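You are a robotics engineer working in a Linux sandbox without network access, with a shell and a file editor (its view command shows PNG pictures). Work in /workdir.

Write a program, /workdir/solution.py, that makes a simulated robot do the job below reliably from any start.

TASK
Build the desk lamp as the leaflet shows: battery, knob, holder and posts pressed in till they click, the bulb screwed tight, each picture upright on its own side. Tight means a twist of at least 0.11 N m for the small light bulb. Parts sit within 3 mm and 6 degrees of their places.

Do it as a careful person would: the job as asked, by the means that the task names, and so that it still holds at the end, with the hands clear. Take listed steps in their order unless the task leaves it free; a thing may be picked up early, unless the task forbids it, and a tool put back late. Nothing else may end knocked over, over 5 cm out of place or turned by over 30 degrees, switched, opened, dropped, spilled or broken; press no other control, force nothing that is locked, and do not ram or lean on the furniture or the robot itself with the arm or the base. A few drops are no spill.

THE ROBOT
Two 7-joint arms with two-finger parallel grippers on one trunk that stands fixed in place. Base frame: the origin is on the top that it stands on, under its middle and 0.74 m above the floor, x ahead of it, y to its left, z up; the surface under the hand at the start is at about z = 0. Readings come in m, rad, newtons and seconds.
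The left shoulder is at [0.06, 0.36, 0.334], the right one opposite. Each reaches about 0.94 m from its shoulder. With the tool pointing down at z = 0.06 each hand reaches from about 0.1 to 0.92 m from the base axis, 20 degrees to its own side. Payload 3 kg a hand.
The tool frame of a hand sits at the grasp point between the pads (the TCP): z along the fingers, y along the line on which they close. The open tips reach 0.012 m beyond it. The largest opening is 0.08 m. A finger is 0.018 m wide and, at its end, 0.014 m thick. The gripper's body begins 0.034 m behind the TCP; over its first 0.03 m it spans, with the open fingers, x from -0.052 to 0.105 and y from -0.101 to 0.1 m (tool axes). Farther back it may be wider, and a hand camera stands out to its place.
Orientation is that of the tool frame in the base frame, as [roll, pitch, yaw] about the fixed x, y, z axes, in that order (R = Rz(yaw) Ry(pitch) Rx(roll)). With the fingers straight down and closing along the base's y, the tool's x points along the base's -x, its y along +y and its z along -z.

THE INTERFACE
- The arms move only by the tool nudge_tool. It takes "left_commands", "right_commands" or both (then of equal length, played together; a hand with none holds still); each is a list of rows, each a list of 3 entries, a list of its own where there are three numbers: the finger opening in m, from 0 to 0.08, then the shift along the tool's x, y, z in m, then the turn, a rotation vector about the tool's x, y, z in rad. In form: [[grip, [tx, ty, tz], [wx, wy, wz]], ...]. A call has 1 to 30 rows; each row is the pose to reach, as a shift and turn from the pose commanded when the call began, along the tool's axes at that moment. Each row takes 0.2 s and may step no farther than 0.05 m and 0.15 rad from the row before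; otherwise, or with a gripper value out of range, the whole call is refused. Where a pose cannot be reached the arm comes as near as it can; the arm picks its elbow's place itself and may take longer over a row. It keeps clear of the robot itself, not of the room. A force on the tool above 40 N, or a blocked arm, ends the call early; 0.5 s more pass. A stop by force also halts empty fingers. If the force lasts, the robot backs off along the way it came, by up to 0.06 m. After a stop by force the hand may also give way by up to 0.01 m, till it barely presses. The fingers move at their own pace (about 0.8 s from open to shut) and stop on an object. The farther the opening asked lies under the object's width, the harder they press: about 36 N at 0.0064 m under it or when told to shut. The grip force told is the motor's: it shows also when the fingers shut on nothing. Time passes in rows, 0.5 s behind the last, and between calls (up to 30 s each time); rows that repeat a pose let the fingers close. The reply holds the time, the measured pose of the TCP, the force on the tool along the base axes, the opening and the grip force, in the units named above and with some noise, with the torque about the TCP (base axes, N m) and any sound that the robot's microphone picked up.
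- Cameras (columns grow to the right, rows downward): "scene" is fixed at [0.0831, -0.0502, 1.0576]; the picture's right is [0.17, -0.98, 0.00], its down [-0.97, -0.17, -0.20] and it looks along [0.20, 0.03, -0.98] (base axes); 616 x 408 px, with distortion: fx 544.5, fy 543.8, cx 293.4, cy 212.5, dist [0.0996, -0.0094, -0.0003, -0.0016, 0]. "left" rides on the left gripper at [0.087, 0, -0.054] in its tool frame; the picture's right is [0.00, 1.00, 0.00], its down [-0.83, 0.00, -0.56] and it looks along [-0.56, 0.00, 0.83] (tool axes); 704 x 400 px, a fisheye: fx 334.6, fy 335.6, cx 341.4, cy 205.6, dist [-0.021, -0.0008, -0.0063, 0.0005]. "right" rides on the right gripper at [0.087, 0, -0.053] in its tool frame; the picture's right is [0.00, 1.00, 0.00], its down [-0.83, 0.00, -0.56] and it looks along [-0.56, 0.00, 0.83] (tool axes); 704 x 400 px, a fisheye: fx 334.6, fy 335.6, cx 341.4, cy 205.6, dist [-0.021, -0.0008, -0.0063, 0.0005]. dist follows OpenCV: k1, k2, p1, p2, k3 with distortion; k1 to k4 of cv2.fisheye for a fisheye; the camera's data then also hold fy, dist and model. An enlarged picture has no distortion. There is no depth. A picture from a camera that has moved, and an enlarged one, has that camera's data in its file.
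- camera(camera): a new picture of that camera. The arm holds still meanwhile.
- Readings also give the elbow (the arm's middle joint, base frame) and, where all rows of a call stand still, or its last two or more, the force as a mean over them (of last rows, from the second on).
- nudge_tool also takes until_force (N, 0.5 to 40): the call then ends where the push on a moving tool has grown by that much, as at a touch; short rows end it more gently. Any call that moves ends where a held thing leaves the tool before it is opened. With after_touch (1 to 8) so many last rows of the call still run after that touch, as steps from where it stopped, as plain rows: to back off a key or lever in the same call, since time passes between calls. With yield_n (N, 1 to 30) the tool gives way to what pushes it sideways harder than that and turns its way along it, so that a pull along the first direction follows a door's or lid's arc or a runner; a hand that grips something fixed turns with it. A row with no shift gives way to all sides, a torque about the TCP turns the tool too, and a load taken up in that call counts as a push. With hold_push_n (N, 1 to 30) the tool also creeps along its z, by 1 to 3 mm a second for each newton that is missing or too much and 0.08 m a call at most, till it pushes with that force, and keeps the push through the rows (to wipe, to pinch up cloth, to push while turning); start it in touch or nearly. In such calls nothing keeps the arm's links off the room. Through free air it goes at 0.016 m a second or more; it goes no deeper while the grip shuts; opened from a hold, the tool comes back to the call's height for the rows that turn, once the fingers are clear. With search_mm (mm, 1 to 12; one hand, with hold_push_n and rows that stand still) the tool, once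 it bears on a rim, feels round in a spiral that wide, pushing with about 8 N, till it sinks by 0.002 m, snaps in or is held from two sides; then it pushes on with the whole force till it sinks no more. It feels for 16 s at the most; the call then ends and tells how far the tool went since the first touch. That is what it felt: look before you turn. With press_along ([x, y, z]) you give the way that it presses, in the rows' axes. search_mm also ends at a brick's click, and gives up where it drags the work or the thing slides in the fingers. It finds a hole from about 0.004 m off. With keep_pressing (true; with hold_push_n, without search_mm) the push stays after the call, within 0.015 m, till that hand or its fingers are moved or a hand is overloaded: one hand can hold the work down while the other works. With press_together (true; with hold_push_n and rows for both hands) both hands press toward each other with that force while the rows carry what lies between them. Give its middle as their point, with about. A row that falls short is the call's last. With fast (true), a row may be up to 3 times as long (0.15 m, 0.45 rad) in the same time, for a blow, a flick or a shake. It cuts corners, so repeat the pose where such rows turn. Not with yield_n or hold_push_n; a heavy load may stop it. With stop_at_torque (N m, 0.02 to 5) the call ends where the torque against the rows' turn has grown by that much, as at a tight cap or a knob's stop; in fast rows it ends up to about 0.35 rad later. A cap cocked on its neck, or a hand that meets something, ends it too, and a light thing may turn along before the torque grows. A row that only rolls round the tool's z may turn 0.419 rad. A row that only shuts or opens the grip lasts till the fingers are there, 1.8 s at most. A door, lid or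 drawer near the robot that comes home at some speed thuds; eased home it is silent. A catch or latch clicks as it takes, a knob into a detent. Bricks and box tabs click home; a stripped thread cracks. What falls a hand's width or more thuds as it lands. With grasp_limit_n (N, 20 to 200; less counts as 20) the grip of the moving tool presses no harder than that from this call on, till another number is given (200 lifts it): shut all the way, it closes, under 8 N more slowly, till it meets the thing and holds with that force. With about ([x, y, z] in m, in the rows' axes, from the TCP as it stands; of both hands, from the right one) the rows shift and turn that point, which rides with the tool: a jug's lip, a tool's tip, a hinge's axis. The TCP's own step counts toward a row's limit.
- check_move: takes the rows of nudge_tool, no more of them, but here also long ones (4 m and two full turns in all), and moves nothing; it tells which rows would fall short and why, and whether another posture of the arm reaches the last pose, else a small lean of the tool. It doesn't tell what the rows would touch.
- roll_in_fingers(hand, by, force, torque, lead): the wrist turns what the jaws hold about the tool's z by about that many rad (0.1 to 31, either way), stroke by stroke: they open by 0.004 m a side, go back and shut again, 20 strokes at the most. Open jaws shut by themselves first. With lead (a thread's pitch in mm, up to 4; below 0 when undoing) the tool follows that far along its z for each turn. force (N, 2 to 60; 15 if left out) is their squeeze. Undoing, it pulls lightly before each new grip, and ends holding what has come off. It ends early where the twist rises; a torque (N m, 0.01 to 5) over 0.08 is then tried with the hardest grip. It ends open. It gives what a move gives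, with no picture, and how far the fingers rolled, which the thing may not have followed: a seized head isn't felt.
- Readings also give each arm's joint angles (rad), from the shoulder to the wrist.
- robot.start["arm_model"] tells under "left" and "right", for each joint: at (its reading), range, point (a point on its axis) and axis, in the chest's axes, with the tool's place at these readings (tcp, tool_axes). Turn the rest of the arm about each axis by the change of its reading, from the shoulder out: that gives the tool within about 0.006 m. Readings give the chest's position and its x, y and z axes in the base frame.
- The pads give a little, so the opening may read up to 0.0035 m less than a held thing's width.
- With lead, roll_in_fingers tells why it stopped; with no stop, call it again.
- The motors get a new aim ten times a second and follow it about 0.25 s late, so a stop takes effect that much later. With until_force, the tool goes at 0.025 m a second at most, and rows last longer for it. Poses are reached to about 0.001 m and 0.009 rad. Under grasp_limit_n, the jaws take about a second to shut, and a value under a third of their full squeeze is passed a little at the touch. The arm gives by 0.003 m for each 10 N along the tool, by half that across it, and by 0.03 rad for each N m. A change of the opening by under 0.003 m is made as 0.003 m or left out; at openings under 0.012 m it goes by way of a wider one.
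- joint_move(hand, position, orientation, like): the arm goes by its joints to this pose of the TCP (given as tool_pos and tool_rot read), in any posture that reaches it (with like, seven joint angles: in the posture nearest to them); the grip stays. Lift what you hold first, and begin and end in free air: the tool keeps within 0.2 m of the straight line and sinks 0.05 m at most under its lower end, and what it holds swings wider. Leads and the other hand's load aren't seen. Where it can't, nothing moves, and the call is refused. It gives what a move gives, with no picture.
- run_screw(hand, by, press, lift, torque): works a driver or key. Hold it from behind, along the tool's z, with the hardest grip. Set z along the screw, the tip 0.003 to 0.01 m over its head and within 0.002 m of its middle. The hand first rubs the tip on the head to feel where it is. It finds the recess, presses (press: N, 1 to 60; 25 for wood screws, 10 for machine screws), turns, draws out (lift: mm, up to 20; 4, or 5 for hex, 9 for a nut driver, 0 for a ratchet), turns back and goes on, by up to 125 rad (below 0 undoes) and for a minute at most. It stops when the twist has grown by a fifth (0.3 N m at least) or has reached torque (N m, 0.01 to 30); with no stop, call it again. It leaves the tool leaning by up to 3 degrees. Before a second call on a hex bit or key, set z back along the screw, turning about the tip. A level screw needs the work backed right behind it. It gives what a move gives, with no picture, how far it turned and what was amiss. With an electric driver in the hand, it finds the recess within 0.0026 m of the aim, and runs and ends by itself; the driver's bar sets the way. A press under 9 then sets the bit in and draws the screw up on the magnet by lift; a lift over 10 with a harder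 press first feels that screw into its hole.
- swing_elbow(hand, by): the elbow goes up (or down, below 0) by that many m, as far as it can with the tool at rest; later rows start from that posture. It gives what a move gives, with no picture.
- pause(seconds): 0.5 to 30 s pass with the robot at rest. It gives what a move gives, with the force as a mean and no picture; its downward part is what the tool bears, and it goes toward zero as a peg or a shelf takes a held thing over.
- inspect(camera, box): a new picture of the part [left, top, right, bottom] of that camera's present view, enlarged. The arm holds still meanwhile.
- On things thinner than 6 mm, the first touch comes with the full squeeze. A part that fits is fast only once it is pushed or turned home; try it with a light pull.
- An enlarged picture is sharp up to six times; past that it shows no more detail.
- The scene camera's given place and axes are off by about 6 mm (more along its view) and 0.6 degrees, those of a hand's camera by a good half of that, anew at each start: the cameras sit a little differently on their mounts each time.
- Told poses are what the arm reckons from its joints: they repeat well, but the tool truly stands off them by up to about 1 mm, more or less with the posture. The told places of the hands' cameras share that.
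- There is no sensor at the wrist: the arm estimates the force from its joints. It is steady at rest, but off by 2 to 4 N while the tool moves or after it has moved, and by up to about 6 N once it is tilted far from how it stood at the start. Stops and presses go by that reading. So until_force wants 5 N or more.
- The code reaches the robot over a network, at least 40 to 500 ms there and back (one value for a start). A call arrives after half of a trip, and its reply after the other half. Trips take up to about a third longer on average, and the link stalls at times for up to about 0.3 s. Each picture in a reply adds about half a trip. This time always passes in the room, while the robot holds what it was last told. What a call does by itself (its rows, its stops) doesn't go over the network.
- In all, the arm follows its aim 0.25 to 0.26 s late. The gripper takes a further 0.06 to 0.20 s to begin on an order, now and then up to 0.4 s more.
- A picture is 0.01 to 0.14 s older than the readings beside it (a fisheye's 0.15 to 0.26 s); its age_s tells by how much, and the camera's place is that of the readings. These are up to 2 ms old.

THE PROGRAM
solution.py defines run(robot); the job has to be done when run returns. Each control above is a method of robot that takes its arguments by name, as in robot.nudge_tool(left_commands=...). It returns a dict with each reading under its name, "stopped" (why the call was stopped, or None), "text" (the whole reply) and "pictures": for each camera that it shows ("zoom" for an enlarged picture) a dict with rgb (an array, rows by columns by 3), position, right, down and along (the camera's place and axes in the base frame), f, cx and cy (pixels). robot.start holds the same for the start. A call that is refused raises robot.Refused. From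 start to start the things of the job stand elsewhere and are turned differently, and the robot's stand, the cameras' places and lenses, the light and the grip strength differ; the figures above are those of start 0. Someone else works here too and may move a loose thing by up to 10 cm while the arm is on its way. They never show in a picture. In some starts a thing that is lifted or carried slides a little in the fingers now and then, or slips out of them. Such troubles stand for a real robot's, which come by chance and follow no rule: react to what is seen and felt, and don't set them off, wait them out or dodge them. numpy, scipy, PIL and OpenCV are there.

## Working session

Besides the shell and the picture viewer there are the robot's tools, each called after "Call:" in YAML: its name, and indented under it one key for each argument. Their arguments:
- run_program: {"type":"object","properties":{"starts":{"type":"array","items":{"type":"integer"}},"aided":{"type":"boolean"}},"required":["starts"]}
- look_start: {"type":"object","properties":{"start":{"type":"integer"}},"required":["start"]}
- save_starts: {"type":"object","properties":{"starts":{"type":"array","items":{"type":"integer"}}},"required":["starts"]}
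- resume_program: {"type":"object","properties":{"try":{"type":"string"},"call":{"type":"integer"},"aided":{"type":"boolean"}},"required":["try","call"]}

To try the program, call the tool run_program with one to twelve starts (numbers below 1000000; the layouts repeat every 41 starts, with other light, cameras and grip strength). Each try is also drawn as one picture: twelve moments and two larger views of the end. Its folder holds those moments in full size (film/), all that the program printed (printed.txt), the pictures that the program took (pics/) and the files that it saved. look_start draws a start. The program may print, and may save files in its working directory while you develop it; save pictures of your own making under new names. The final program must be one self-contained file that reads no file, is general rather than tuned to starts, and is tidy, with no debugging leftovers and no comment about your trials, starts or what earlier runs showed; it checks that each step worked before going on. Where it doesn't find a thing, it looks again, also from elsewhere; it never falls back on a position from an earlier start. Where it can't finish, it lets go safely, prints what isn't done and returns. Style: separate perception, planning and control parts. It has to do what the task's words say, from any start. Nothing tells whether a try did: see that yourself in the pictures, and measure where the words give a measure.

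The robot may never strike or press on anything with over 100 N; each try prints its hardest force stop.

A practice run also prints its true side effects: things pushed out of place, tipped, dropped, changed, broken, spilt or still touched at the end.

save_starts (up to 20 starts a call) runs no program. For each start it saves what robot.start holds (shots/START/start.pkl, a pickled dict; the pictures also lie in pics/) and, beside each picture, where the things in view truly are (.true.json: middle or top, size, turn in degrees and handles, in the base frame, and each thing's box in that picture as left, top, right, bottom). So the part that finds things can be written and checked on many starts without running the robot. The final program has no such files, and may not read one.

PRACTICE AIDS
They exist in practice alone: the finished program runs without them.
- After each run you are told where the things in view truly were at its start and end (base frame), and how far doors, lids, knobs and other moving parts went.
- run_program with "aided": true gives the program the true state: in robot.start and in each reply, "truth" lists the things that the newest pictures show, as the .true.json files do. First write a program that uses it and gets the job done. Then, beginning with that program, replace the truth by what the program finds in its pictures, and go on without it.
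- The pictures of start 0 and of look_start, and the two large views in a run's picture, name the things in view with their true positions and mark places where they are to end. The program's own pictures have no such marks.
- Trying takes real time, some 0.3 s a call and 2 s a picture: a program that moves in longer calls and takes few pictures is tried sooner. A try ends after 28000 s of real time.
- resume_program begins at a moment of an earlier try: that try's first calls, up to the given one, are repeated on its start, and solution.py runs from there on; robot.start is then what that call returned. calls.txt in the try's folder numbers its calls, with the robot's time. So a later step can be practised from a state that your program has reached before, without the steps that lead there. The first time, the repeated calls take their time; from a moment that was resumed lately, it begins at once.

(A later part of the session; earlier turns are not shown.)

```bash
cd /workdir/dev; ls -la; wc -l p[0-9]_*.py x_debug.py dw.py; cat build.sh; cat log.sh; cat resume.sh
```

```text
total 196
drwxr-xr-x 3 agent agent  4096 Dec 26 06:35 .
drwxr-xr-x 9 agent agent  4096 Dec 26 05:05 ..
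-rw-r--r-- 1 agent agent  2098 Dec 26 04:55 body.py
-rwxr-xr-x 1 agent agent   138 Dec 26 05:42 build.sh
-rw-r--r-- 1 agent agent  6267 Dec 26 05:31 dv.py
-rw-r--r-- 1 agent agent  2928 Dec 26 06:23 dw.py
-rw-r--r-- 1 agent agent  2185 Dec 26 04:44 exlib.py
-rw-r--r-- 1 agent agent  2299 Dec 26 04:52 kin.py
-rw-r--r-- 1 agent agent  1658 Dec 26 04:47 leaf.py
-rwxr-xr-x 1 agent agent   776 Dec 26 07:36 log.sh
-rw-r--r-- 1 agent agent   507 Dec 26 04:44 mont.py
drwxr-xr-x 2 agent agent  4096 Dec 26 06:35 old
-rw-r--r-- 1 agent agent  1905 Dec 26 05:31 p0_geo.py
-rw-r--r-- 1 agent agent  4982 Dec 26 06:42 p1_shapes.py
-rw-r--r-- 1 agent agent  4907 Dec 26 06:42 p2_kit.py
-rw-r--r-- 1 agent agent 12639 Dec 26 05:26 p3_vision.py
-rw-r--r-- 1 agent agent  7467 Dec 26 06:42 p4_find.py
-rw-r--r-- 1 agent agent 16473 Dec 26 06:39 p5_plan.py
-rw-r--r-- 1 agent agent 12987 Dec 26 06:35 p6_moves.py
-rw-r--r-- 1 agent agent  9606 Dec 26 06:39 p7_control.py
-rw-r--r-- 1 agent agent 10745 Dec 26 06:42 p8_scout.py
-rw-r--r-- 1 agent agent  9196 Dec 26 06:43 p9_build.py
-rwxr-xr-x 1 agent agent   765 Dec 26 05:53 resume.sh
-rw-r--r-- 1 agent agent   614 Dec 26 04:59 t1.py
-rw-r--r-- 1 agent agent  3310 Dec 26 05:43 t_plan.py
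-rw-r--r-- 1 agent agent  3021 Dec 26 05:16 x_collect.py
-rw-r--r-- 1 agent agent  5482 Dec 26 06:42 x_debug.py
-rw-r--r-- 1 agent agent    12 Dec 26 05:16 x_flag.py
   76 p0_geo.py
  109 p1_shapes.py
   87 p2_kit.py
  247 p3_vision.py
  152 p4_find.py
  324 p5_plan.py
  234 p6_moves.py
  231 p7_control.py
  183 p8_scout.py
  196 p9_build.py
   88 x_debug.py
   45 dw.py
 1972 total
#!/bin/bash
# usage: build.sh extra-files...
cd /workdir/dev; cat p[0-9]_*.py "$@" > ../solution.py; python3 -m py_compile ../solution.py
#!/bin/bash
# usage: log.sh run first-call last-call     (or: log.sh run  -> setbacks only)
f=/workdir/runs/$1/log.txt; [ -f $f ] || f=/workdir/runs/$1/printed.txt
if [ -z "$2" ]; then awk '/^ *[0-9]+ +[0-9.]+ /{c=$1} /^Setback|^=====|Error/{ if ($0!=p) printf "[%s] %s; ", c, ($1=="=====" ? $2 $3 : $0); p=$0}' $f | sed 's/Setback: //g; s/after//g' | cut -c1-${W:-900}; echo; exit; fi
awk -v a=$2 -v b=$3 '/^ *[0-9]+ +[0-9.]+ /{c=$1} c>=a && c<=b' $f | grep -v "${X:-joint_move.*g [0-9]* *$\|pause}" | sed -E 's/nudge_tool //; s/stopped in row ([0-9]+) \((left|right) hand\): /STOP\1 /g; s/the force on the tool changed by as much as was asked[^{]*/force /; s/\{.STOP[^,}]*//; s/ +/ /g; s/\[ /[/g; s/until_force/uf/; s/([0-9]\.[0-9])[0-9]+([] ])/\1\2/3g' | cut -c1-${W:-190}
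#!/bin/bash
# usage: resume.sh run part [last-part] [extra files]   -> builds a solution that goes on from the saved state
cd /workdir/dev; run=$1; part=$2; last=$3; shift 3
cat > /tmp/x_resume.py <<EOF
def run(robot):
    builder, k = restore(robot, '/workdir/runs/$run/state_$part.pkl')
    for part in STEPS[k:]:
        builder.fit(part)
        if part.name.replace(' ', '') == '$last': break
    pickle.dump(0, open('end.pkl', 'wb'))
    try: Builder.fit(builder, STEPS[STEPS.index(part) + 1]) if False else None
    except Exception: pass
    for hand in HANDS: builder.crew.park(hand)
EOF
./build.sh x_debug.py /tmp/x_resume.py "$@"
python3 -c "
import pickle; print('resume at call', pickle.load(open('/workdir/runs/$run/state_$part.pkl','rb'))['calls'])"
```

```bash
cd /workdir/dev; cat p0_geo.py p1_shapes.py p2_kit.py
```

```text
import math
from dataclasses import dataclass, field
from functools import cached_property

import cv2
import numpy as np
from scipy.optimize import least_squares, linear_sum_assignment
from scipy.spatial import ConvexHull
from scipy.spatial.transform import Rotation

MM = 1e-3
HANDS = ("left", "right")
OTHER = {"left": "right", "right": "left"}


# ======================================================================================
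# Geometry: poses are 4 x 4 matrices, lengths are metres, angles are radians
# ======================================================================================

def shift(x=0.0, y=0.0, z=0.0):
    pose = np.eye(4)
    pose[:3, 3] = x, y, z
    return pose


def turn(x=0.0, y=0.0, z=0.0):
    """The pose of a rotation vector."""
    pose = np.eye(4)
    pose[:3, :3] = cv2.Rodrigues(np.array([x, y, z], float))[0]
    return pose


def flat_pose(x, y, yaw, z=0.0):
    return shift(x, y, z) @ turn(z=yaw)


def step_pose(step):
    """The pose of a six-vector: a shift, then a rotation vector."""
    return shift(*step[:3]) @ turn(*step[3:])


def step_of(pose):
    return np.r_[pose[:3, 3], Rotation.from_matrix(pose[:3, :3]).as_rotvec()]


def inv(pose):
    out = np.eye(4)
    out[:3, :3] = pose[:3, :3].T
    out[:3, 3] = -pose[:3, :3].T @ pose[:3, 3]
    return out


def apply(pose, points):
    return np.asarray(points, float) @ pose[:3, :3].T + pose[:3, 3]


def unit(v):
    return v / np.maximum(np.linalg.norm(v, axis=-1, keepdims=True), 1e-12)


def gap(a, b):
    """Distance and angle between two poses."""
    step = step_of(inv(a) @ b)
    return float(np.linalg.norm(step[:3])), float(np.linalg.norm(step[3:]))


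def yaw_of(pose):
    return math.atan2(pose[1, 0], pose[0, 0])


def lean_of(pose):
    """Angle between a pose's z axis and the vertical."""
    return math.acos(np.clip(pose[2, 2], -1, 1))


FINGERS_DOWN = turn(y=math.pi)


# ======================================================================================
# Shapes: what things look like and how much room they take (drawn in mm)
# ======================================================================================

WOOD, DARK, WHITE, RED, BLUE, YELLOW, GREEN, TABLE, ANY = range(9)


def box(x, y, z):
    """Corners of a box; each argument is a range, or a width about zero."""
    spans = [(-a / 2, a / 2) if np.isscalar(a) else a for a in (x, y, z)]
    return np.array([(a, b, c) for a in spans[0] for b in spans[1] for c in spans[2]], float)


def ring(radius, z, x=0.0, y=0.0, sides=36):
    angle = np.arange(sides) * 2 * math.pi / sides
    return np.c_[x + radius * np.cos(angle), y + radius * np.sin(angle), np.full(sides, z)]


def square(width, z, x=0.0, y=0.0):
    return np.array([(-1, -1, 0), (1, -1, 0), (1, 1, 0), (-1, 1, 0)]) * width / 2 + (x, y, z)


def lathe(*profile, x=0.0, y=0.0):
    """Points of a round body from (radius, height) pairs."""
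    return np.vstack([ring(radius, z, x, y) for radius, z in profile])


class Solid:
    """A convex piece of one colour. One that isn't `traced` only hides what lies behind it."""

    def __init__(self, points, colour=ANY, traced=True):
        self.points, self.colour, self.traced = np.asarray(points, float) * MM, colour, traced
        hull = ConvexHull(self.points)
        self.planes = np.unique(hull.equations.round(7), axis=0)
        normals = hull.equations[:, :3]
        self.edges = [(*self.points[np.delete(hull.simplices[i], k)], normals[i], normals[j])
                      for i, near in enumerate(hull.neighbors) for k, j in enumerate(near)
                      if traced and j > i and normals[i] @ normals[j] < 1 - 1e-6]


class Mark:
    """A hole or a print on a face of a solid, given by its rim."""

    def __init__(self, rim, colour=DARK, traced=True):
        self.points, self.colour, self.traced = np.asarray(rim, float) * MM, colour, traced
        self.normal = unit(np.cross(self.points[1] - self.points[0], self.points[2] - self.points[1]) * 1e6)
        self.edges = [(a, b, self.normal, -self.normal)
                      for a, b in zip(self.points, np.roll(self.points, -1, 0)) if traced]


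class Shape:
    """Solids and marks, with their edges tabled.

    `bulk` lists the boxes that others must keep out of; `kind` is the shape that this one is built on."""

    def __init__(self, *pieces, bulk=None, kind=None):
        self.pieces, self.kind = pieces, kind or self
        self.solids = [p for p in pieces if isinstance(p, Solid)]
        self.points = np.vstack([p.points for p in self.solids])
        self.main_colour, self.colours = pieces[0].colour, {p.colour for p in pieces} - {ANY}
        self.low, self.high = self.points.min(0), self.points.max(0)
        self.middle = (self.low + self.high) / 2
        self.radius = float(np.linalg.norm(self.points - self.middle, axis=1).max())
        self.corners = box(*zip(self.low, self.high))
        self.bulk = [np.array(b) * MM for b in bulk] if bulk else [self.corners]
        self.planes = np.vstack([p.planes for p in self.solids])
        self.first_plane = np.cumsum([0] + [len(p.planes) for p in self.solids[:-1]])
        self.edges = np.array([e for p in pieces for e in p.edges]).reshape(-1, 4, 3)
        self.inside = np.array([p.points.mean(0) for p in pieces for _ in p.edges]).reshape(-1, 3)
        self.colour = np.array([p.colour for p in pieces for _ in p.edges], int)
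        self.sharp = np.einsum("ij,ij->i", self.edges[:, 2], self.edges[:, 3]) < 0.5

    def hides(self, eye, points):
        """Which of the points can't be seen from the eye (all in the shape's frame)."""
        start = self.planes[:, :3] @ eye + self.planes[:, 3] + 0.08 * MM
        rate = (points - eye) @ self.planes[:, :3].T
        crossing = -start / np.where(np.abs(rate) < 1e-12, 1e-12, rate)
        enter = np.maximum.reduceat(np.where(rate < 0, crossing, 0), self.first_plane, axis=1)
        leave = np.minimum.reduceat(np.where(rate < 0, 1, crossing), self.first_plane, axis=1)
        return (enter < np.minimum(leave, 1)).any(1)


@dataclass
class Thing:
    shape: Shape
    pose: np.ndarray

    @property
    def middle(self):
        return apply(self.pose, self.shape.middle)

    @property
    def corners(self):
        return apply(self.pose, self.shape.corners)


def grown(thing, margin):
    """The corners of a thing's box, moved out by a margin."""
    shape = thing.shape
    return apply(thing.pose, shape.corners + margin * np.sign(shape.corners - shape.middle))


def joined(first, *others):
    """The things as one rigid thing, in the first one's frame."""
    pieces = [type(piece)(apply(inv(first.pose) @ thing.pose, piece.points) / MM, piece.colour, piece.traced)
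              for thing in others for piece in thing.shape.pieces]
    return Thing(Shape(*first.shape.pieces, *pieces, kind=first.shape), first.pose) if others else first


# ======================================================================================
# The kit. The base's frame has x toward the knob's side and y toward the back.
# ======================================================================================

DECK = 20.0
LAMP_AXIS_Y = 30.0
POST_HOLES = [(x, LAMP_AXIS_Y + y) for y in (40, -40) for x in (-40, 40)]
CLIP_X, SHAFT_X, CONTROLS_Y = -25.0, 36.0, -58.0
STAND_PLACES = [(x, 35.0, 18.0) for x in (-78, -26, 26, 78)]
RACK_PLACES = [(x, 0.0, 4.0) for x in (-123, -41, 41, 123)]
QUADRANTS = [(s, t) for s in (-1, 1) for t in (-1, 1)]


def clip_walls():
    ends = [box((s * 25, s * 27.5), 32.8, (DECK, 29)) for s in (-1, 1)]
    sides = [box((s * 12, s * 25), (t * 13.9, t * 16.4), (DECK, 29)) for s, t in QUADRANTS]
    return [wall + (CLIP_X, CONTROLS_Y, 0) for wall in ends + sides]


def post_pieces(at=(0, 0, 0)):
    prongs = [np.vstack([box((2 * s, 8 * s), (2 * t, 8 * t), (0, 106)), box((3 * s, 8 * s), (3 * t, 8 * t), (106, 110))])
              for s, t in QUADRANTS]
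    return [*[Solid(prong + at, DARK) for prong in prongs], Solid(box(8, 8, (0, 110)) + at, DARK, traced=False),
            Solid(lathe((3, 110), (3, 117.8), (1.8, 119)) + at, DARK)]


def peg(width):
    return np.vstack([square(width, 0), square(width, -9.6), square(width - 2.8, -11)])


def panel_shape(colour):
    print_rim = ring(17, 0)[:, [0, 2, 1]] + (0, -1.5, 55)
    return Shape(Solid(box(71, 3, (0, 109)), WOOD),
                 Mark(print_rim, colour, traced=False), Mark(print_rim * (-1, -1, 1), colour, traced=False))


BASE = Shape(
    Solid(box(120, 180, (2.3, DECK)), WOOD),
    *[Mark(square(10.8, DECK, x, y)) for x, y in POST_HOLES], Mark(square(14.8, DECK, 0, LAMP_AXIS_Y)),
    *[Solid(wall, DARK) for wall in clip_walls()],
    Solid(lathe((8, DECK), (8, 24), x=SHAFT_X, y=CONTROLS_Y)),
    Solid(lathe((3, 24), (3, 34), (2, 35), x=SHAFT_X, y=CONTROLS_Y)),
    bulk=[box(120, 180, (0, DECK)), *clip_walls(), box(7, 7, (DECK, 35)) + (SHAFT_X, CONTROLS_Y, 0)])
BATTERY = Shape(
    Solid(np.vstack([box((-24.25, 20.75), 25.5, (0.5, 16.5)), box((-23.75, 20.25), 26.5, (0.5, 16.5)),
                     box((-23.75, 20.25), 25.5, (0, 17))]), BLUE),
    Mark(square(1, 0) * (12, 25.4, 0) + (14.2, 0, 17), WHITE),
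    Solid(box((20.75, 24.25), 20, (5, 12)), traced=False))
KNOB = Shape(Solid(lathe((11.8, 0), (11.8, 15), (10.5, 16.5)), RED))
HOLDER = Shape(Solid(lathe((14, 0), (14, 26)), WHITE), Solid(peg(14), WHITE), Mark(ring(7.3, 26), ANY))
BULB = Shape(
    Solid(lathe(*[(17.5 * math.cos(a), 43.5 + 17.5 * math.sin(a)) for a in np.linspace(-0.35, 1.5, 13)], (9.4, 24)), WHITE),
    Solid(lathe((8.4, 17.4), (12.4, 34)), WHITE), Solid(lathe((3.7, 0), (6.7, 3), (6.7, 18))),
    bulk=[box(35, 35, (28, 61)), box(22, 22, (17, 28)), box(14, 14, (0, 17))])
POST = Shape(*post_pieces(), Solid(peg(10), DARK))
PANELS = {"tree": panel_shape(GREEN), "rocket": panel_shape(BLUE), "star": panel_shape(YELLOW), "heart": panel_shape(RED)}
ROOF = Shape(
    Solid(box(108, 108, (0, 6)), WOOD),
    *[Mark(ring(3.8, 6, 40 * s, 40 * t), ANY) for s, t in QUADRANTS],
    *[Mark(ring(5, 6, 12 * (s + t), 12 * (s - t)), ANY) for s, t in QUADRANTS],
    Solid(lathe((9, 6), (9, 23), (8, 24)), DARK), bulk=[box(108, 108, (0, 6)), box(18, 18, (6, 24))])

STAND = Shape(Solid(box(200, 110, (0, 18)), WOOD), *[Mark(square(16, 18, x, -30)) for x in (-52, 52)])
FULL_STAND = Shape(*STAND.pieces, *[Solid(box(16, 16, (0, 110)) + at, DARK) for at in STAND_PLACES], kind=STAND)
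RACK = Shape(Solid(box(332, 60, (0, 20)), WOOD))
FULL_RACK = Shape(*RACK.pieces, *[Solid(box(71, 3, (16, 109)) + at, traced=False) for at in RACK_PLACES], kind=RACK)
LEAFLET = Shape(Solid(box(420, (0, 300), (-3, 0)), WHITE), bulk=[box(420, (-6, 300), (-170, 0))])
LEAFLET_FOOT = Shape(Solid(box(420, (0, 70), (-3, 0)), WHITE))
FINGER = Shape(Solid([(x, y, z) for x in (-10, 10)
                      for y, z in ((0, 12.5), (15, 12.5), (0, -10), (30, -30), (32, -50), (8, -50))]))
PALM = Shape(Solid(box(48, 208, (-150, -34))), Solid(box((-52, 115), 48, (-95, -40))))


def stances(shape, turns, *tilts, period=2 * math.pi):
    """The ways in which a shape may rest on the table: each tilt, turned in steps about the vertical."""
    rests = [shift(z=-apply(tilt, shape.points)[:, 2].min()) @ tilt for tilt in tilts or [np.eye(4)]]
    return [turn(z=period * k / turns) @ rest for rest in rests for k in range(turns)]


ON_SIDE, ON_HEAD = turn(y=math.pi / 2), turn(x=math.pi)
STANCES = {
    BASE: stances(BASE, 60), STAND: stances(STAND, 60), RACK: stances(RACK, 45, period=math.pi),
    LEAFLET_FOOT: [turn(z=a - math.pi / 2) @ shift(z=0.006) @ turn(x=math.pi / 3) for a in np.linspace(-0.4, 0.4, 21)],
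    BATTERY: stances(BATTERY, 24), KNOB: stances(KNOB, 1), HOLDER: stances(HOLDER, 24, ON_SIDE),
    BULB: stances(BULB, 24, turn(y=1.31)), ROOF: stances(ROOF, 15, period=math.pi / 2)}
```

```bash
cd /workdir/dev; cat p3_vision.py
```

```text
# ======================================================================================
# Perception: pictures, their colours, and fitting shapes to them
# ======================================================================================

# Mean and spread of log(red / green), log(blue / green) and log brightness, each less the table's.
TINTS = [(TABLE, (0.0, -0.01, -0.05), (0.035, 0.06, 0.4)), (TABLE, (0.05, -0.08, -0.4), (0.04, 0.06, 0.3)),
         (WHITE, (0.14, 0.07, 0.25), (0.045, 0.08, 0.4)), (WOOD, (0.33, -0.25, -0.05), (0.07, 0.09, 0.4)),
         (DARK, (0.14, 0.08, -1.0), (0.08, 0.15, 0.25)), (DARK, (0.3, -0.15, -1.6), (0.2, 0.3, 0.4)),
         (RED, (1.1, 0.0, -0.6), (0.3, 0.12, 0.5)), (BLUE, (-0.3, 0.6, -0.5), (0.2, 0.17, 0.5)),
         (GREEN, (-0.6, -0.68, -0.3), (0.2, 0.15, 0.5)), (YELLOW, (0.35, -1.3, -0.4), (0.12, 0.4, 0.6))]


class View:
    """An enlarged (distortion-free) picture with the pose of its camera: x right, y down, z ahead.

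    `balance` is the table's tint in this camera; `hands` are the robot's own parts that may be in the way."""

    def __init__(self, picture, pose, balance=None, hands=()):
        self.rgb, self.pose, self.hands = picture["rgb"], pose, list(hands)
        self.f, self.centre = picture["f"], np.array([picture["cx"], picture["cy"]])
        self.size = np.array(self.rgb.shape[1::-1])
        self._blurred = {}
        self.balance = self._table_tint() if balance is None else balance

    def blurred(self, sigma):
        if sigma not in self._blurred:
            self._blurred[sigma] = cv2.GaussianBlur(self.rgb.astype(np.float32), (0, 0), sigma)
        return self._blurred[sigma]

    def _tints(self):
        red, green, blue = np.log(self.blurred(1.5) + 4).transpose(2, 0, 1)
        return np.stack([red - green, blue - green, (red + green + blue) / 3])

    def _table_tint(self):
        tints = self._tints()[:, ::4, ::4].reshape(3, -1)
        return np.median(tints[:, tints[0] < np.percentile(tints[0], 55)], axis=1)

    @cached_property
    def colours(self):
        tints = self._tints()
        cost = [sum(((t - float(zero + m)) / s) ** 2 + 2 * math.log(s) for t, zero, m, s in zip(tints, self.balance, mean, spread))
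                for _, mean, spread in TINTS]
        return np.array([colour for colour, _, _ in TINTS], np.uint8)[np.argmin(cost, axis=0)]

    def colours_at(self, pixels):
        x, y = np.moveaxis(np.clip(pixels.round().astype(int), 0, self.size - 1), -1, 0)
        return self.colours[y, x]

    def pixels(self, points):
        """Where points given in the camera's frame appear."""
        return self.f * points[..., :2] / np.maximum(points[..., 2:], 1e-3) + self.centre

    def shows(self, pixels, border=3):
        return ((pixels > border) & (pixels < self.size - 1 - border)).all(-1)

    def hidden(self, points, things):
        """Which of the points (room frame) lie behind one of the things or the hands."""
        eye, out = self.pose[:3, 3], np.zeros(len(points), bool)
        rays = unit(points - eye)
        for thing in [*things, *self.hands]:
            ahead = thing.middle - eye
            near = ~out & (ahead @ ahead - np.maximum(rays @ ahead, 0) ** 2 < thing.shape.radius ** 2)
            if near.any():
                back = inv(thing.pose)
                out[near] = thing.shape.hides(apply(back, eye), apply(back, points[near]))
        return out

    def flattened(self, centre, count, pitch, things=()):
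        """The colours on a level grid of 2 * count + 1 points a side, rows along y; ANY where it can't be seen."""
        steps = np.arange(-count, count + 1) * pitch
        points = centre + np.stack([*np.meshgrid(steps, steps), np.zeros((len(steps),) * 2)], -1).reshape(-1, 3)
        pixels = self.pixels(apply(inv(self.pose), points))
        seen = self.shows(pixels)
        seen[seen] = ~self.hidden(points[seen], things)
        return np.where(seen, self.colours_at(pixels), ANY).reshape(len(steps), -1)


@dataclass
class Outline:
    """Samples of a shape's visible edges: in the shape's frame, in the picture, and what lies inside them."""
    points: np.ndarray
    pixels: np.ndarray
    normals: np.ndarray
    edge: np.ndarray
    colour: np.ndarray
    rim: np.ndarray


def outline(view, shape, pose, blockers=(), count=400):
    """The outline of a shape whose pose is given in the camera's frame."""
    eye = inv(pose)[:3, 3]
    a, b = shape.edges[:, 0], shape.edges[:, 1]
    front = np.einsum("ij,ikj->ik", eye - a, shape.edges[:, 2:]) > 0
    rim = front[:, 0] != front[:, 1]
    edges = np.flatnonzero(rim | (front[:, 0] & shape.sharp))
    ends = view.pixels(apply(pose, shape.edges[edges, :2]))
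    length = np.minimum(np.linalg.norm(ends[:, 1] - ends[:, 0], axis=1), 3000)
    total = np.cumsum(length)
    at = np.arange(1, total[-1], min(max(total[-1] / count, 2.5), 12))
    which = np.searchsorted(total, at)
    edge = edges[which]
    points = b[edge] + ((total[which] - at) / length[which])[:, None] * (a[edge] - b[edge])
    seen = apply(pose, points)
    pixels = view.pixels(seen)
    keep = view.shows(pixels) & (seen[:, 2] > 0.02)
    keep[keep] = ~shape.hides(eye, points[keep]) & ~view.hidden(apply(view.pose, seen[keep]), blockers)
    edge, points, pixels = edge[keep], points[keep], pixels[keep]
    along = unit(view.pixels(apply(pose, points + 1e-4 * unit(b[edge] - a[edge]))) - pixels)
    normals = along[:, ::-1] * (1, -1)
    inward = view.pixels(apply(pose, points + 1e-4 * unit(shape.inside[edge] - points))) - pixels
    normals *= np.where((inward * normals).sum(1) > 0, -1, 1)[:, None]
    return Outline(points, pixels, normals, edge, shape.colour[edge], rim[edge])


def find_edges(view, line, reach):
    """For each sample of an outline: how far outward the picture's edge lies (px), and how clear it is."""
    step = max(1.0, reach / 8)
    steps = np.arange(-math.ceil(reach / step) - 3, math.ceil(reach / step) + 4) * step
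    image = view.blurred(0.7 if step < 2 else 1.5 if step < 4 else 3.0)
    places = line.pixels[:, None] + steps[:, None] * line.normals[:, None]
    sideways = 2 * step * line.normals[:, None, ::-1] * (1, -1)
    profile = sum(cv2.remap(image, (places + k * sideways).astype(np.float32), None, cv2.INTER_LINEAR,
                            borderMode=cv2.BORDER_REPLICATE) for k in (-1, 0, 1)) / 3
    change = (profile[:, 2:] - profile[:, :-2]) / (profile.mean((1, 2), keepdims=True) + 12)
    tone = change.mean(2, keepdims=True)
    slope = np.sqrt(tone[..., 0] ** 2 + 4 * ((change - tone) ** 2).mean(2))
    before, here, after = slope[:, 1:-3], slope[:, 2:-2], slope[:, 3:-1]
    own = (view.colours_at(places) == line.colour[:, None]) | (line.colour == ANY)[:, None]
    suits = np.where(own[:, :-6], 1, 0.4) * np.where(own[:, 6:] & line.rim[:, None], 0.6, 1)
    clear = suits * here ** 2 / (here ** 2 + 0.05 ** 2) * ((here >= before) & (here > after))
    merit = clear * np.sqrt(here) * np.exp(-0.7 * (steps[3:-3] / reach) ** 2)
    best, rows = merit.argmax(1), np.arange(len(merit))
    before, here, after = before[rows, best], here[rows, best], after[rows, best]
    fine = np.clip(0.5 * (after - before) / np.maximum(2 * here - before - after, 1e-6), -0.5, 0.5)
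    return steps[3:-3][best] + fine * step, clear[rows, best]


@dataclass
class Sighting:
    """A shape in a view. `place` gives its pose in the camera's frame for the unknowns of a fit."""
    view: View
    shape: Shape
    place: object
    blockers: list = field(default_factory=list)

    def edges(self, x, reach):
        """The outline, the picture's edges within `reach` (m) of it, and that reach in px."""
        pose = self.place(x)
        line = outline(self.view, self.shape, pose, self.blockers)
        if len(line.points) < 8:
            return None
        window = float(np.clip(reach * self.view.f / apply(pose, line.points)[:, 2].mean(), 2.0, 60.0))
        return (line, *find_edges(self.view, line, window), window)

    def match(self, x):
        """How well the picture bears the shape out, from 0 to 1."""
        found = self.edges(x, 1.0 * MM)
        if found is None:
            return 0.0
        line, offset, clear, window = found
        weight = np.where(line.rim, 1, 0.2)
        return float(weight @ (clear / (1 + (offset / (0.5 * window)) ** 4)) / (weight.sum() + 5))


def adjust(sightings, spread, reaches):
    """Finds the unknowns (zero, give or take `spread`) that lay the sighted shapes on the pictures' edges.

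    `reaches` are the distances (m) within which edges are looked for, round by round."""
    spread = np.asarray(spread, float)
    x = np.zeros(len(spread))
    for reach in reaches:
        found = [(s, *edges) for s in sightings if (edges := s.edges(x, reach))]
        for _ in range(3):
            gram, pull = np.diag(spread ** -2), -x / spread ** 2
            for s, line, offset, clear, window in found:
                def miss(at):
                    moved = s.view.pixels(apply(s.place(at), line.points)) - line.pixels
                    return offset - (moved * line.normals).sum(1)
                now = miss(x)
                jac = np.stack([(now - miss(x + d)) * 1e5 for d in 1e-5 * np.eye(len(x))], 1)
                weight = clear * np.where(line.rim, 1, 0.4) / (1 + (now / (0.35 * window)) ** 2) ** 2 / window ** 2
                gram += jac.T @ (jac * weight[:, None])
                pull += jac.T @ (now * weight)
            x = x + np.linalg.solve(gram, pull)
    return x


def narrowing(reach):
    """Reaches for `adjust`, from the given one down to a fine one."""
    return np.geomspace(reach, 0.45 * MM, 3 + int(math.log(max(reach / MM, 1)) / 0.5))


def refine(views, thing, frame, spread, reach, blockers=()):
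    """Fits a thing that may be off by `spread`: along and about the frame's axes, then about its own z.

    Returns its pose and how well it matches."""
    local = inv(frame) @ thing.pose

    def pose(x):
        return frame @ step_pose(x[:6]) @ local @ turn(z=x[6])

    sightings = [Sighting(view, thing.shape, lambda x, back=inv(view.pose): back @ pose(x), blockers) for view in views]
    x = adjust(sightings, np.maximum(spread, 1e-6), narrowing(reach))
    return pose(x), max(s.match(x) for s in sightings)


def silhouette(view, thing, centre, count, pitch):
    """The thing's colours as they would show on the grid of `View.flattened`; TABLE beside it."""
    eye, out = view.pose[:3, 3], np.full((2 * count + 1,) * 2, TABLE, np.uint8)
    for piece in thing.shape.pieces:
        rays = apply(thing.pose, piece.points) - eye
        if isinstance(piece, Mark) and rays[0] @ thing.pose[:3, :3] @ piece.normal > 0:
            continue
        level = eye[:2] + rays[:, :2] * (centre[2] - eye[2]) / np.minimum(rays[:, 2:], -0.02)
        corners = (16 * ((level - centre[:2]) / pitch + count)).round().astype(np.int32)
        cv2.fillConvexPoly(out, cv2.convexHull(corners), piece.colour, cv2.LINE_8, 4)
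    return out


def search(view, shape, stances, around, radius, blockers=()):
    """Slides the shape, in each stance (a pose at the origin), over the picture near a place.

    Returns (score, pose) for each stance, best first; a score of 1 means that all colours agree."""
    pitch = max(shape.radius / 40, radius / 70, 0.6 * MM)
    count, slide = int(1.45 * shape.radius / pitch) + 4, int(radius / pitch)
    maps, found = {}, []
    for stance in stances:
        middle = apply(stance, shape.middle)
        centre = np.array([*around[:2], round(min(middle[2], 0.02), 2)])
        if centre[2] not in maps:
            flat = view.flattened(centre, count + slide, pitch, blockers)
            maps[centre[2]] = {c: np.where(flat == ANY, 0.4, flat == c).astype(np.float32) for c in shape.colours}
        pose = shift(*(centre - middle)[:2]) @ stance
        drawn = silhouette(view, Thing(shape, pose), centre, count, pitch)
        body = (drawn != TABLE).astype(np.uint8)
        halo = cv2.dilate(body, np.ones((9, 9), np.uint8)) - body
        areas = {c: max(int((drawn == c).sum()), 1) for c in maps[centre[2]]}
        score = 0
        for colour, area in areas.items():
            weights = (drawn == colour) * area ** -0.3 / sum(a ** 0.7 for a in areas.values())
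            weights = weights - (colour == shape.main_colour) * 0.8 * halo / max(halo.sum(), 1)
            score = score + cv2.matchTemplate(maps[centre[2]][colour], weights.astype(np.float32), cv2.TM_CCORR)
        _, best, _, at = cv2.minMaxLoc(score)
        found.append((best, shift(*(np.array(at) - slide) * pitch) @ pose))
    return sorted(found, key=lambda f: -f[0])
```

```bash
cd /workdir/dev; cat p4_find.py
```

```text
# ======================================================================================
# Perception: finding things
# ======================================================================================

# By how much a thing may be off what is believed: along x, y, z, about x, y, z, and about its own axis.
RESTING = (0.01, 0.01, 0.7 * MM, 0.008, 0.008, 0.2, 0.0)
NEARLY = (0.004, 0.004, 0.8 * MM, 0.008, 0.008, 0.05, 0.0)
SEATED = (0.001, 0.001, 0.003, 0.03, 0.03, 0.03, 0.0)
IN_HAND = (0.002, 0.4 * MM, 0.002, 0.012, 0.05, 0.02, 0.0)
TABLE_MIDDLE, TABLE_STEPS, TABLE_PITCH = np.array([0.3, 0.0, 0.012]), 140, 0.005


@dataclass
class Find:
    score: float
    thing: Thing


def settle(view, thing, spread, reach, blockers=()):
    """Fits a resting thing to a view; the holder may have rolled, so its peg is tried at several angles."""
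    frame = shift(*thing.middle)
    pose, match = refine([view], thing, frame, spread, reach, blockers)
    if thing.shape is HOLDER:
        spun = [pose @ turn(z=angle) for angle in np.radians(np.arange(-40, 50, 8))]
        pose = max(spun, key=lambda p: Sighting(view, HOLDER, lambda x: inv(view.pose) @ p, blockers).match(None))
        pose, match = refine([view], Thing(HOLDER, pose), frame, (*spread[:6], 0.1), 1.5 * MM, blockers)
    return pose, match


def spot(view, shape, around, radius, blockers=()):
    """The likeliest pose of a shape that rests within `radius` of a place."""
    best = Find(0.0, None)
    for score, pose in search(view, shape, STANCES[shape.kind], around, radius, blockers)[:3]:
        if score > max(0.3, best.score):
            pose, match = settle(view, Thing(shape, pose), RESTING, 0.002 + 0.05 * shape.radius, blockers)
            best = max(best, Find(score * (0.5 + 0.5 * match), Thing(shape, pose)), key=lambda find: find.score)
    return best


def patches(view, shape, blockers):
    """Places on the table that show about as much of the shape's colour as it would."""
    flat = view.flattened(TABLE_MIDDLE, TABLE_STEPS, TABLE_PITCH, blockers)
    mask = (flat == shape.main_colour).astype(np.float32)
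    size = int(min(1.2 * shape.radius, 0.09) / TABLE_PITCH) + 1
    share = cv2.blur(mask, (size, size)) - cv2.blur(mask, (3 * size, 3 * size))
    for _ in range(10):
        _, most, _, at = cv2.minMaxLoc(share)
        if most < 0.12:
            return
        cv2.circle(share, at, int(shape.radius / TABLE_PITCH) + 1, 0, -1)
        place = TABLE_MIDDLE[:2] + (np.array(at) - TABLE_STEPS) * TABLE_PITCH
        if 0 < place[0] < 0.78 and abs(place[1]) < 0.66:
            yield place


def find_things(views, shapes, known):
    """Looks for the named shapes all over the table; `known` things are ruled out. Returns those found."""
    finds = []
    for name, shape in shapes.items():
        blockers = [t for t in known if t.shape.main_colour == shape.main_colour or t.corners[:, 2].max() > 0.05]
        finds += [(name, spot(view, shape, place, 0.01 + min(shape.radius, 0.12), blockers))
                  for view in views for place in patches(view, shape, blockers)]
    found = {}
    for name, find in sorted(finds, key=lambda pair: -pair[1].score):
        if find.score > 0.5 and name not in found and not any(overlap(find.thing, other) for other in found.values()):
            found[name] = find.thing
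    return found


def overlap(a, b):
    def covers(thing, point):
        return (np.abs(apply(inv(thing.pose), point) - thing.shape.middle) < thing.shape.high - thing.shape.middle + 0.004).all()
    return covers(a, b.middle) or covers(b, a.middle)


def find_leaflet(views):
    finds = [spot(view, LEAFLET_FOOT, (0.56, 0.06), 0.2) for view in views]
    best = max(finds, key=lambda find: find.score)
    if best.score < 0.15:
        return None
    return Thing(LEAFLET, refine(views, Thing(LEAFLET, best.thing.pose), shift(*best.thing.middle), RESTING, 0.008)[0])


def right_edge(views):
    """The y at which the table ends on the right, or None if no view shows it."""
    for view in views:
        flat = view.flattened(TABLE_MIDDLE * (1, 1, 0), TABLE_STEPS, TABLE_PITCH)[:, TABLE_STEPS - 25:TABLE_STEPS + 25]
        first = int(np.argmax((flat == TABLE).mean(1) > 0.5))
        if first > 3 and (flat[first - 3] != ANY).mean() > 0.5:
            return TABLE_MIDDLE[1] + (first - TABLE_STEPS) * TABLE_PITCH
    return None


def panels_in(rack, views, names):
    """In which slot each of the named panels stands, going by their prints' colours; None if the views don't tell."""
    poses = [rack.pose @ shift(*np.array(place) * MM) for place in RACK_PLACES]
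    face = np.stack(np.meshgrid(np.linspace(-25, 25, 11), 0, np.linspace(28, 85, 11)), -1).reshape(-1, 3) * MM
    votes = np.zeros((len(poses), len(names)))
    for view in views:
        for k, pose in enumerate(poses):
            pixels = view.pixels(apply(inv(view.pose) @ pose, face))
            facing = abs(unit(apply(inv(pose), view.pose[:3, 3]))[1])
            seen = view.colours_at(pixels)[view.shows(pixels)]
            votes[k] += [facing * (seen == PANELS[name].pieces[1].colour).sum() for name in names]
    slots, which = linear_sum_assignment(votes, maximize=True)
    if (votes[slots, which] < 3).sum() > (len(names) == len(poses)):
        return None
    return {names[k]: Thing(PANELS[names[k]], poses[slot]) for slot, k in zip(slots, which)}


def posts_in(stand, views, names):
    """The named posts, in those of the stand's places that look most like holding one."""
    posts = [Thing(POST, stand.pose @ shift(*np.array(place) * MM)) for place in STAND_PLACES]
    if len(names) < len(posts):
        posts.sort(key=lambda post: -refine(views, post, post.pose, NEARLY, 0.003, [stand])[1])
    return dict(zip(names, posts))


def calibrate(views, base):
    """From views of the base by one hand: the correction to its camera's mount, and the base's pose."""
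    fits = [(view, *refine([view], base, base.pose, (0.01, 0.01, 0.01, 0.03, 0.03, 0.03, 0), 0.01)) for view in views]
    seen = [(view.pose, inv(view.pose) @ pose) for view, pose, match in fits if match > 0.5]
    if len(seen) < 3:
        return None
    level = flat_pose(*base.pose[:2, 3], yaw_of(base.pose))
    noise = np.array([0.2, 0.2, 0.3, 1.5, 1.5, 0.7]) * MM
    doubt = np.array([3, 3, 5, 7, 7, 7, 20, 20, 0.4, 1.5, 1.5, 100]) * MM

    def misses(x):
        back, mount = inv(level @ step_pose(x[6:])), step_pose(x[:6])
        return np.concatenate([step_of(back @ camera @ mount @ pose) / noise for camera, pose in seen] + [x / doubt])

    fit = least_squares(misses, np.zeros(12), x_scale=MM, loss="soft_l1", f_scale=2.0)
    if np.sqrt(np.mean(fit.fun ** 2)) > 2.5:
        return None
    return step_pose(fit.x[:6]), level @ step_pose(fit.x[6:])


def in_fingers(view, held, tool):
    """Fits a held thing, which may have slid or swung between the pads; returns its pose and how well it matches."""
    def match(pose):
        return Sighting(view, held.shape, lambda _: inv(view.pose) @ pose).match(None)

    slips = [tool @ shift(x * MM, 0, z * MM) @ turn(y=angle) @ inv(tool) @ held.pose
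             for x in (-3, 0, 3) for z in np.arange(-6, 13, 2) for angle in np.arange(-0.24, 0.25, 0.06)]
    best = refine([view], held, tool, IN_HAND, 0.002)
    for pose in sorted(slips, key=match)[-2:]:
        other = refine([view], Thing(held.shape, pose), tool, IN_HAND, 0.002)
        best = other if other[1] > best[1] + 0.03 else best
    return best
```

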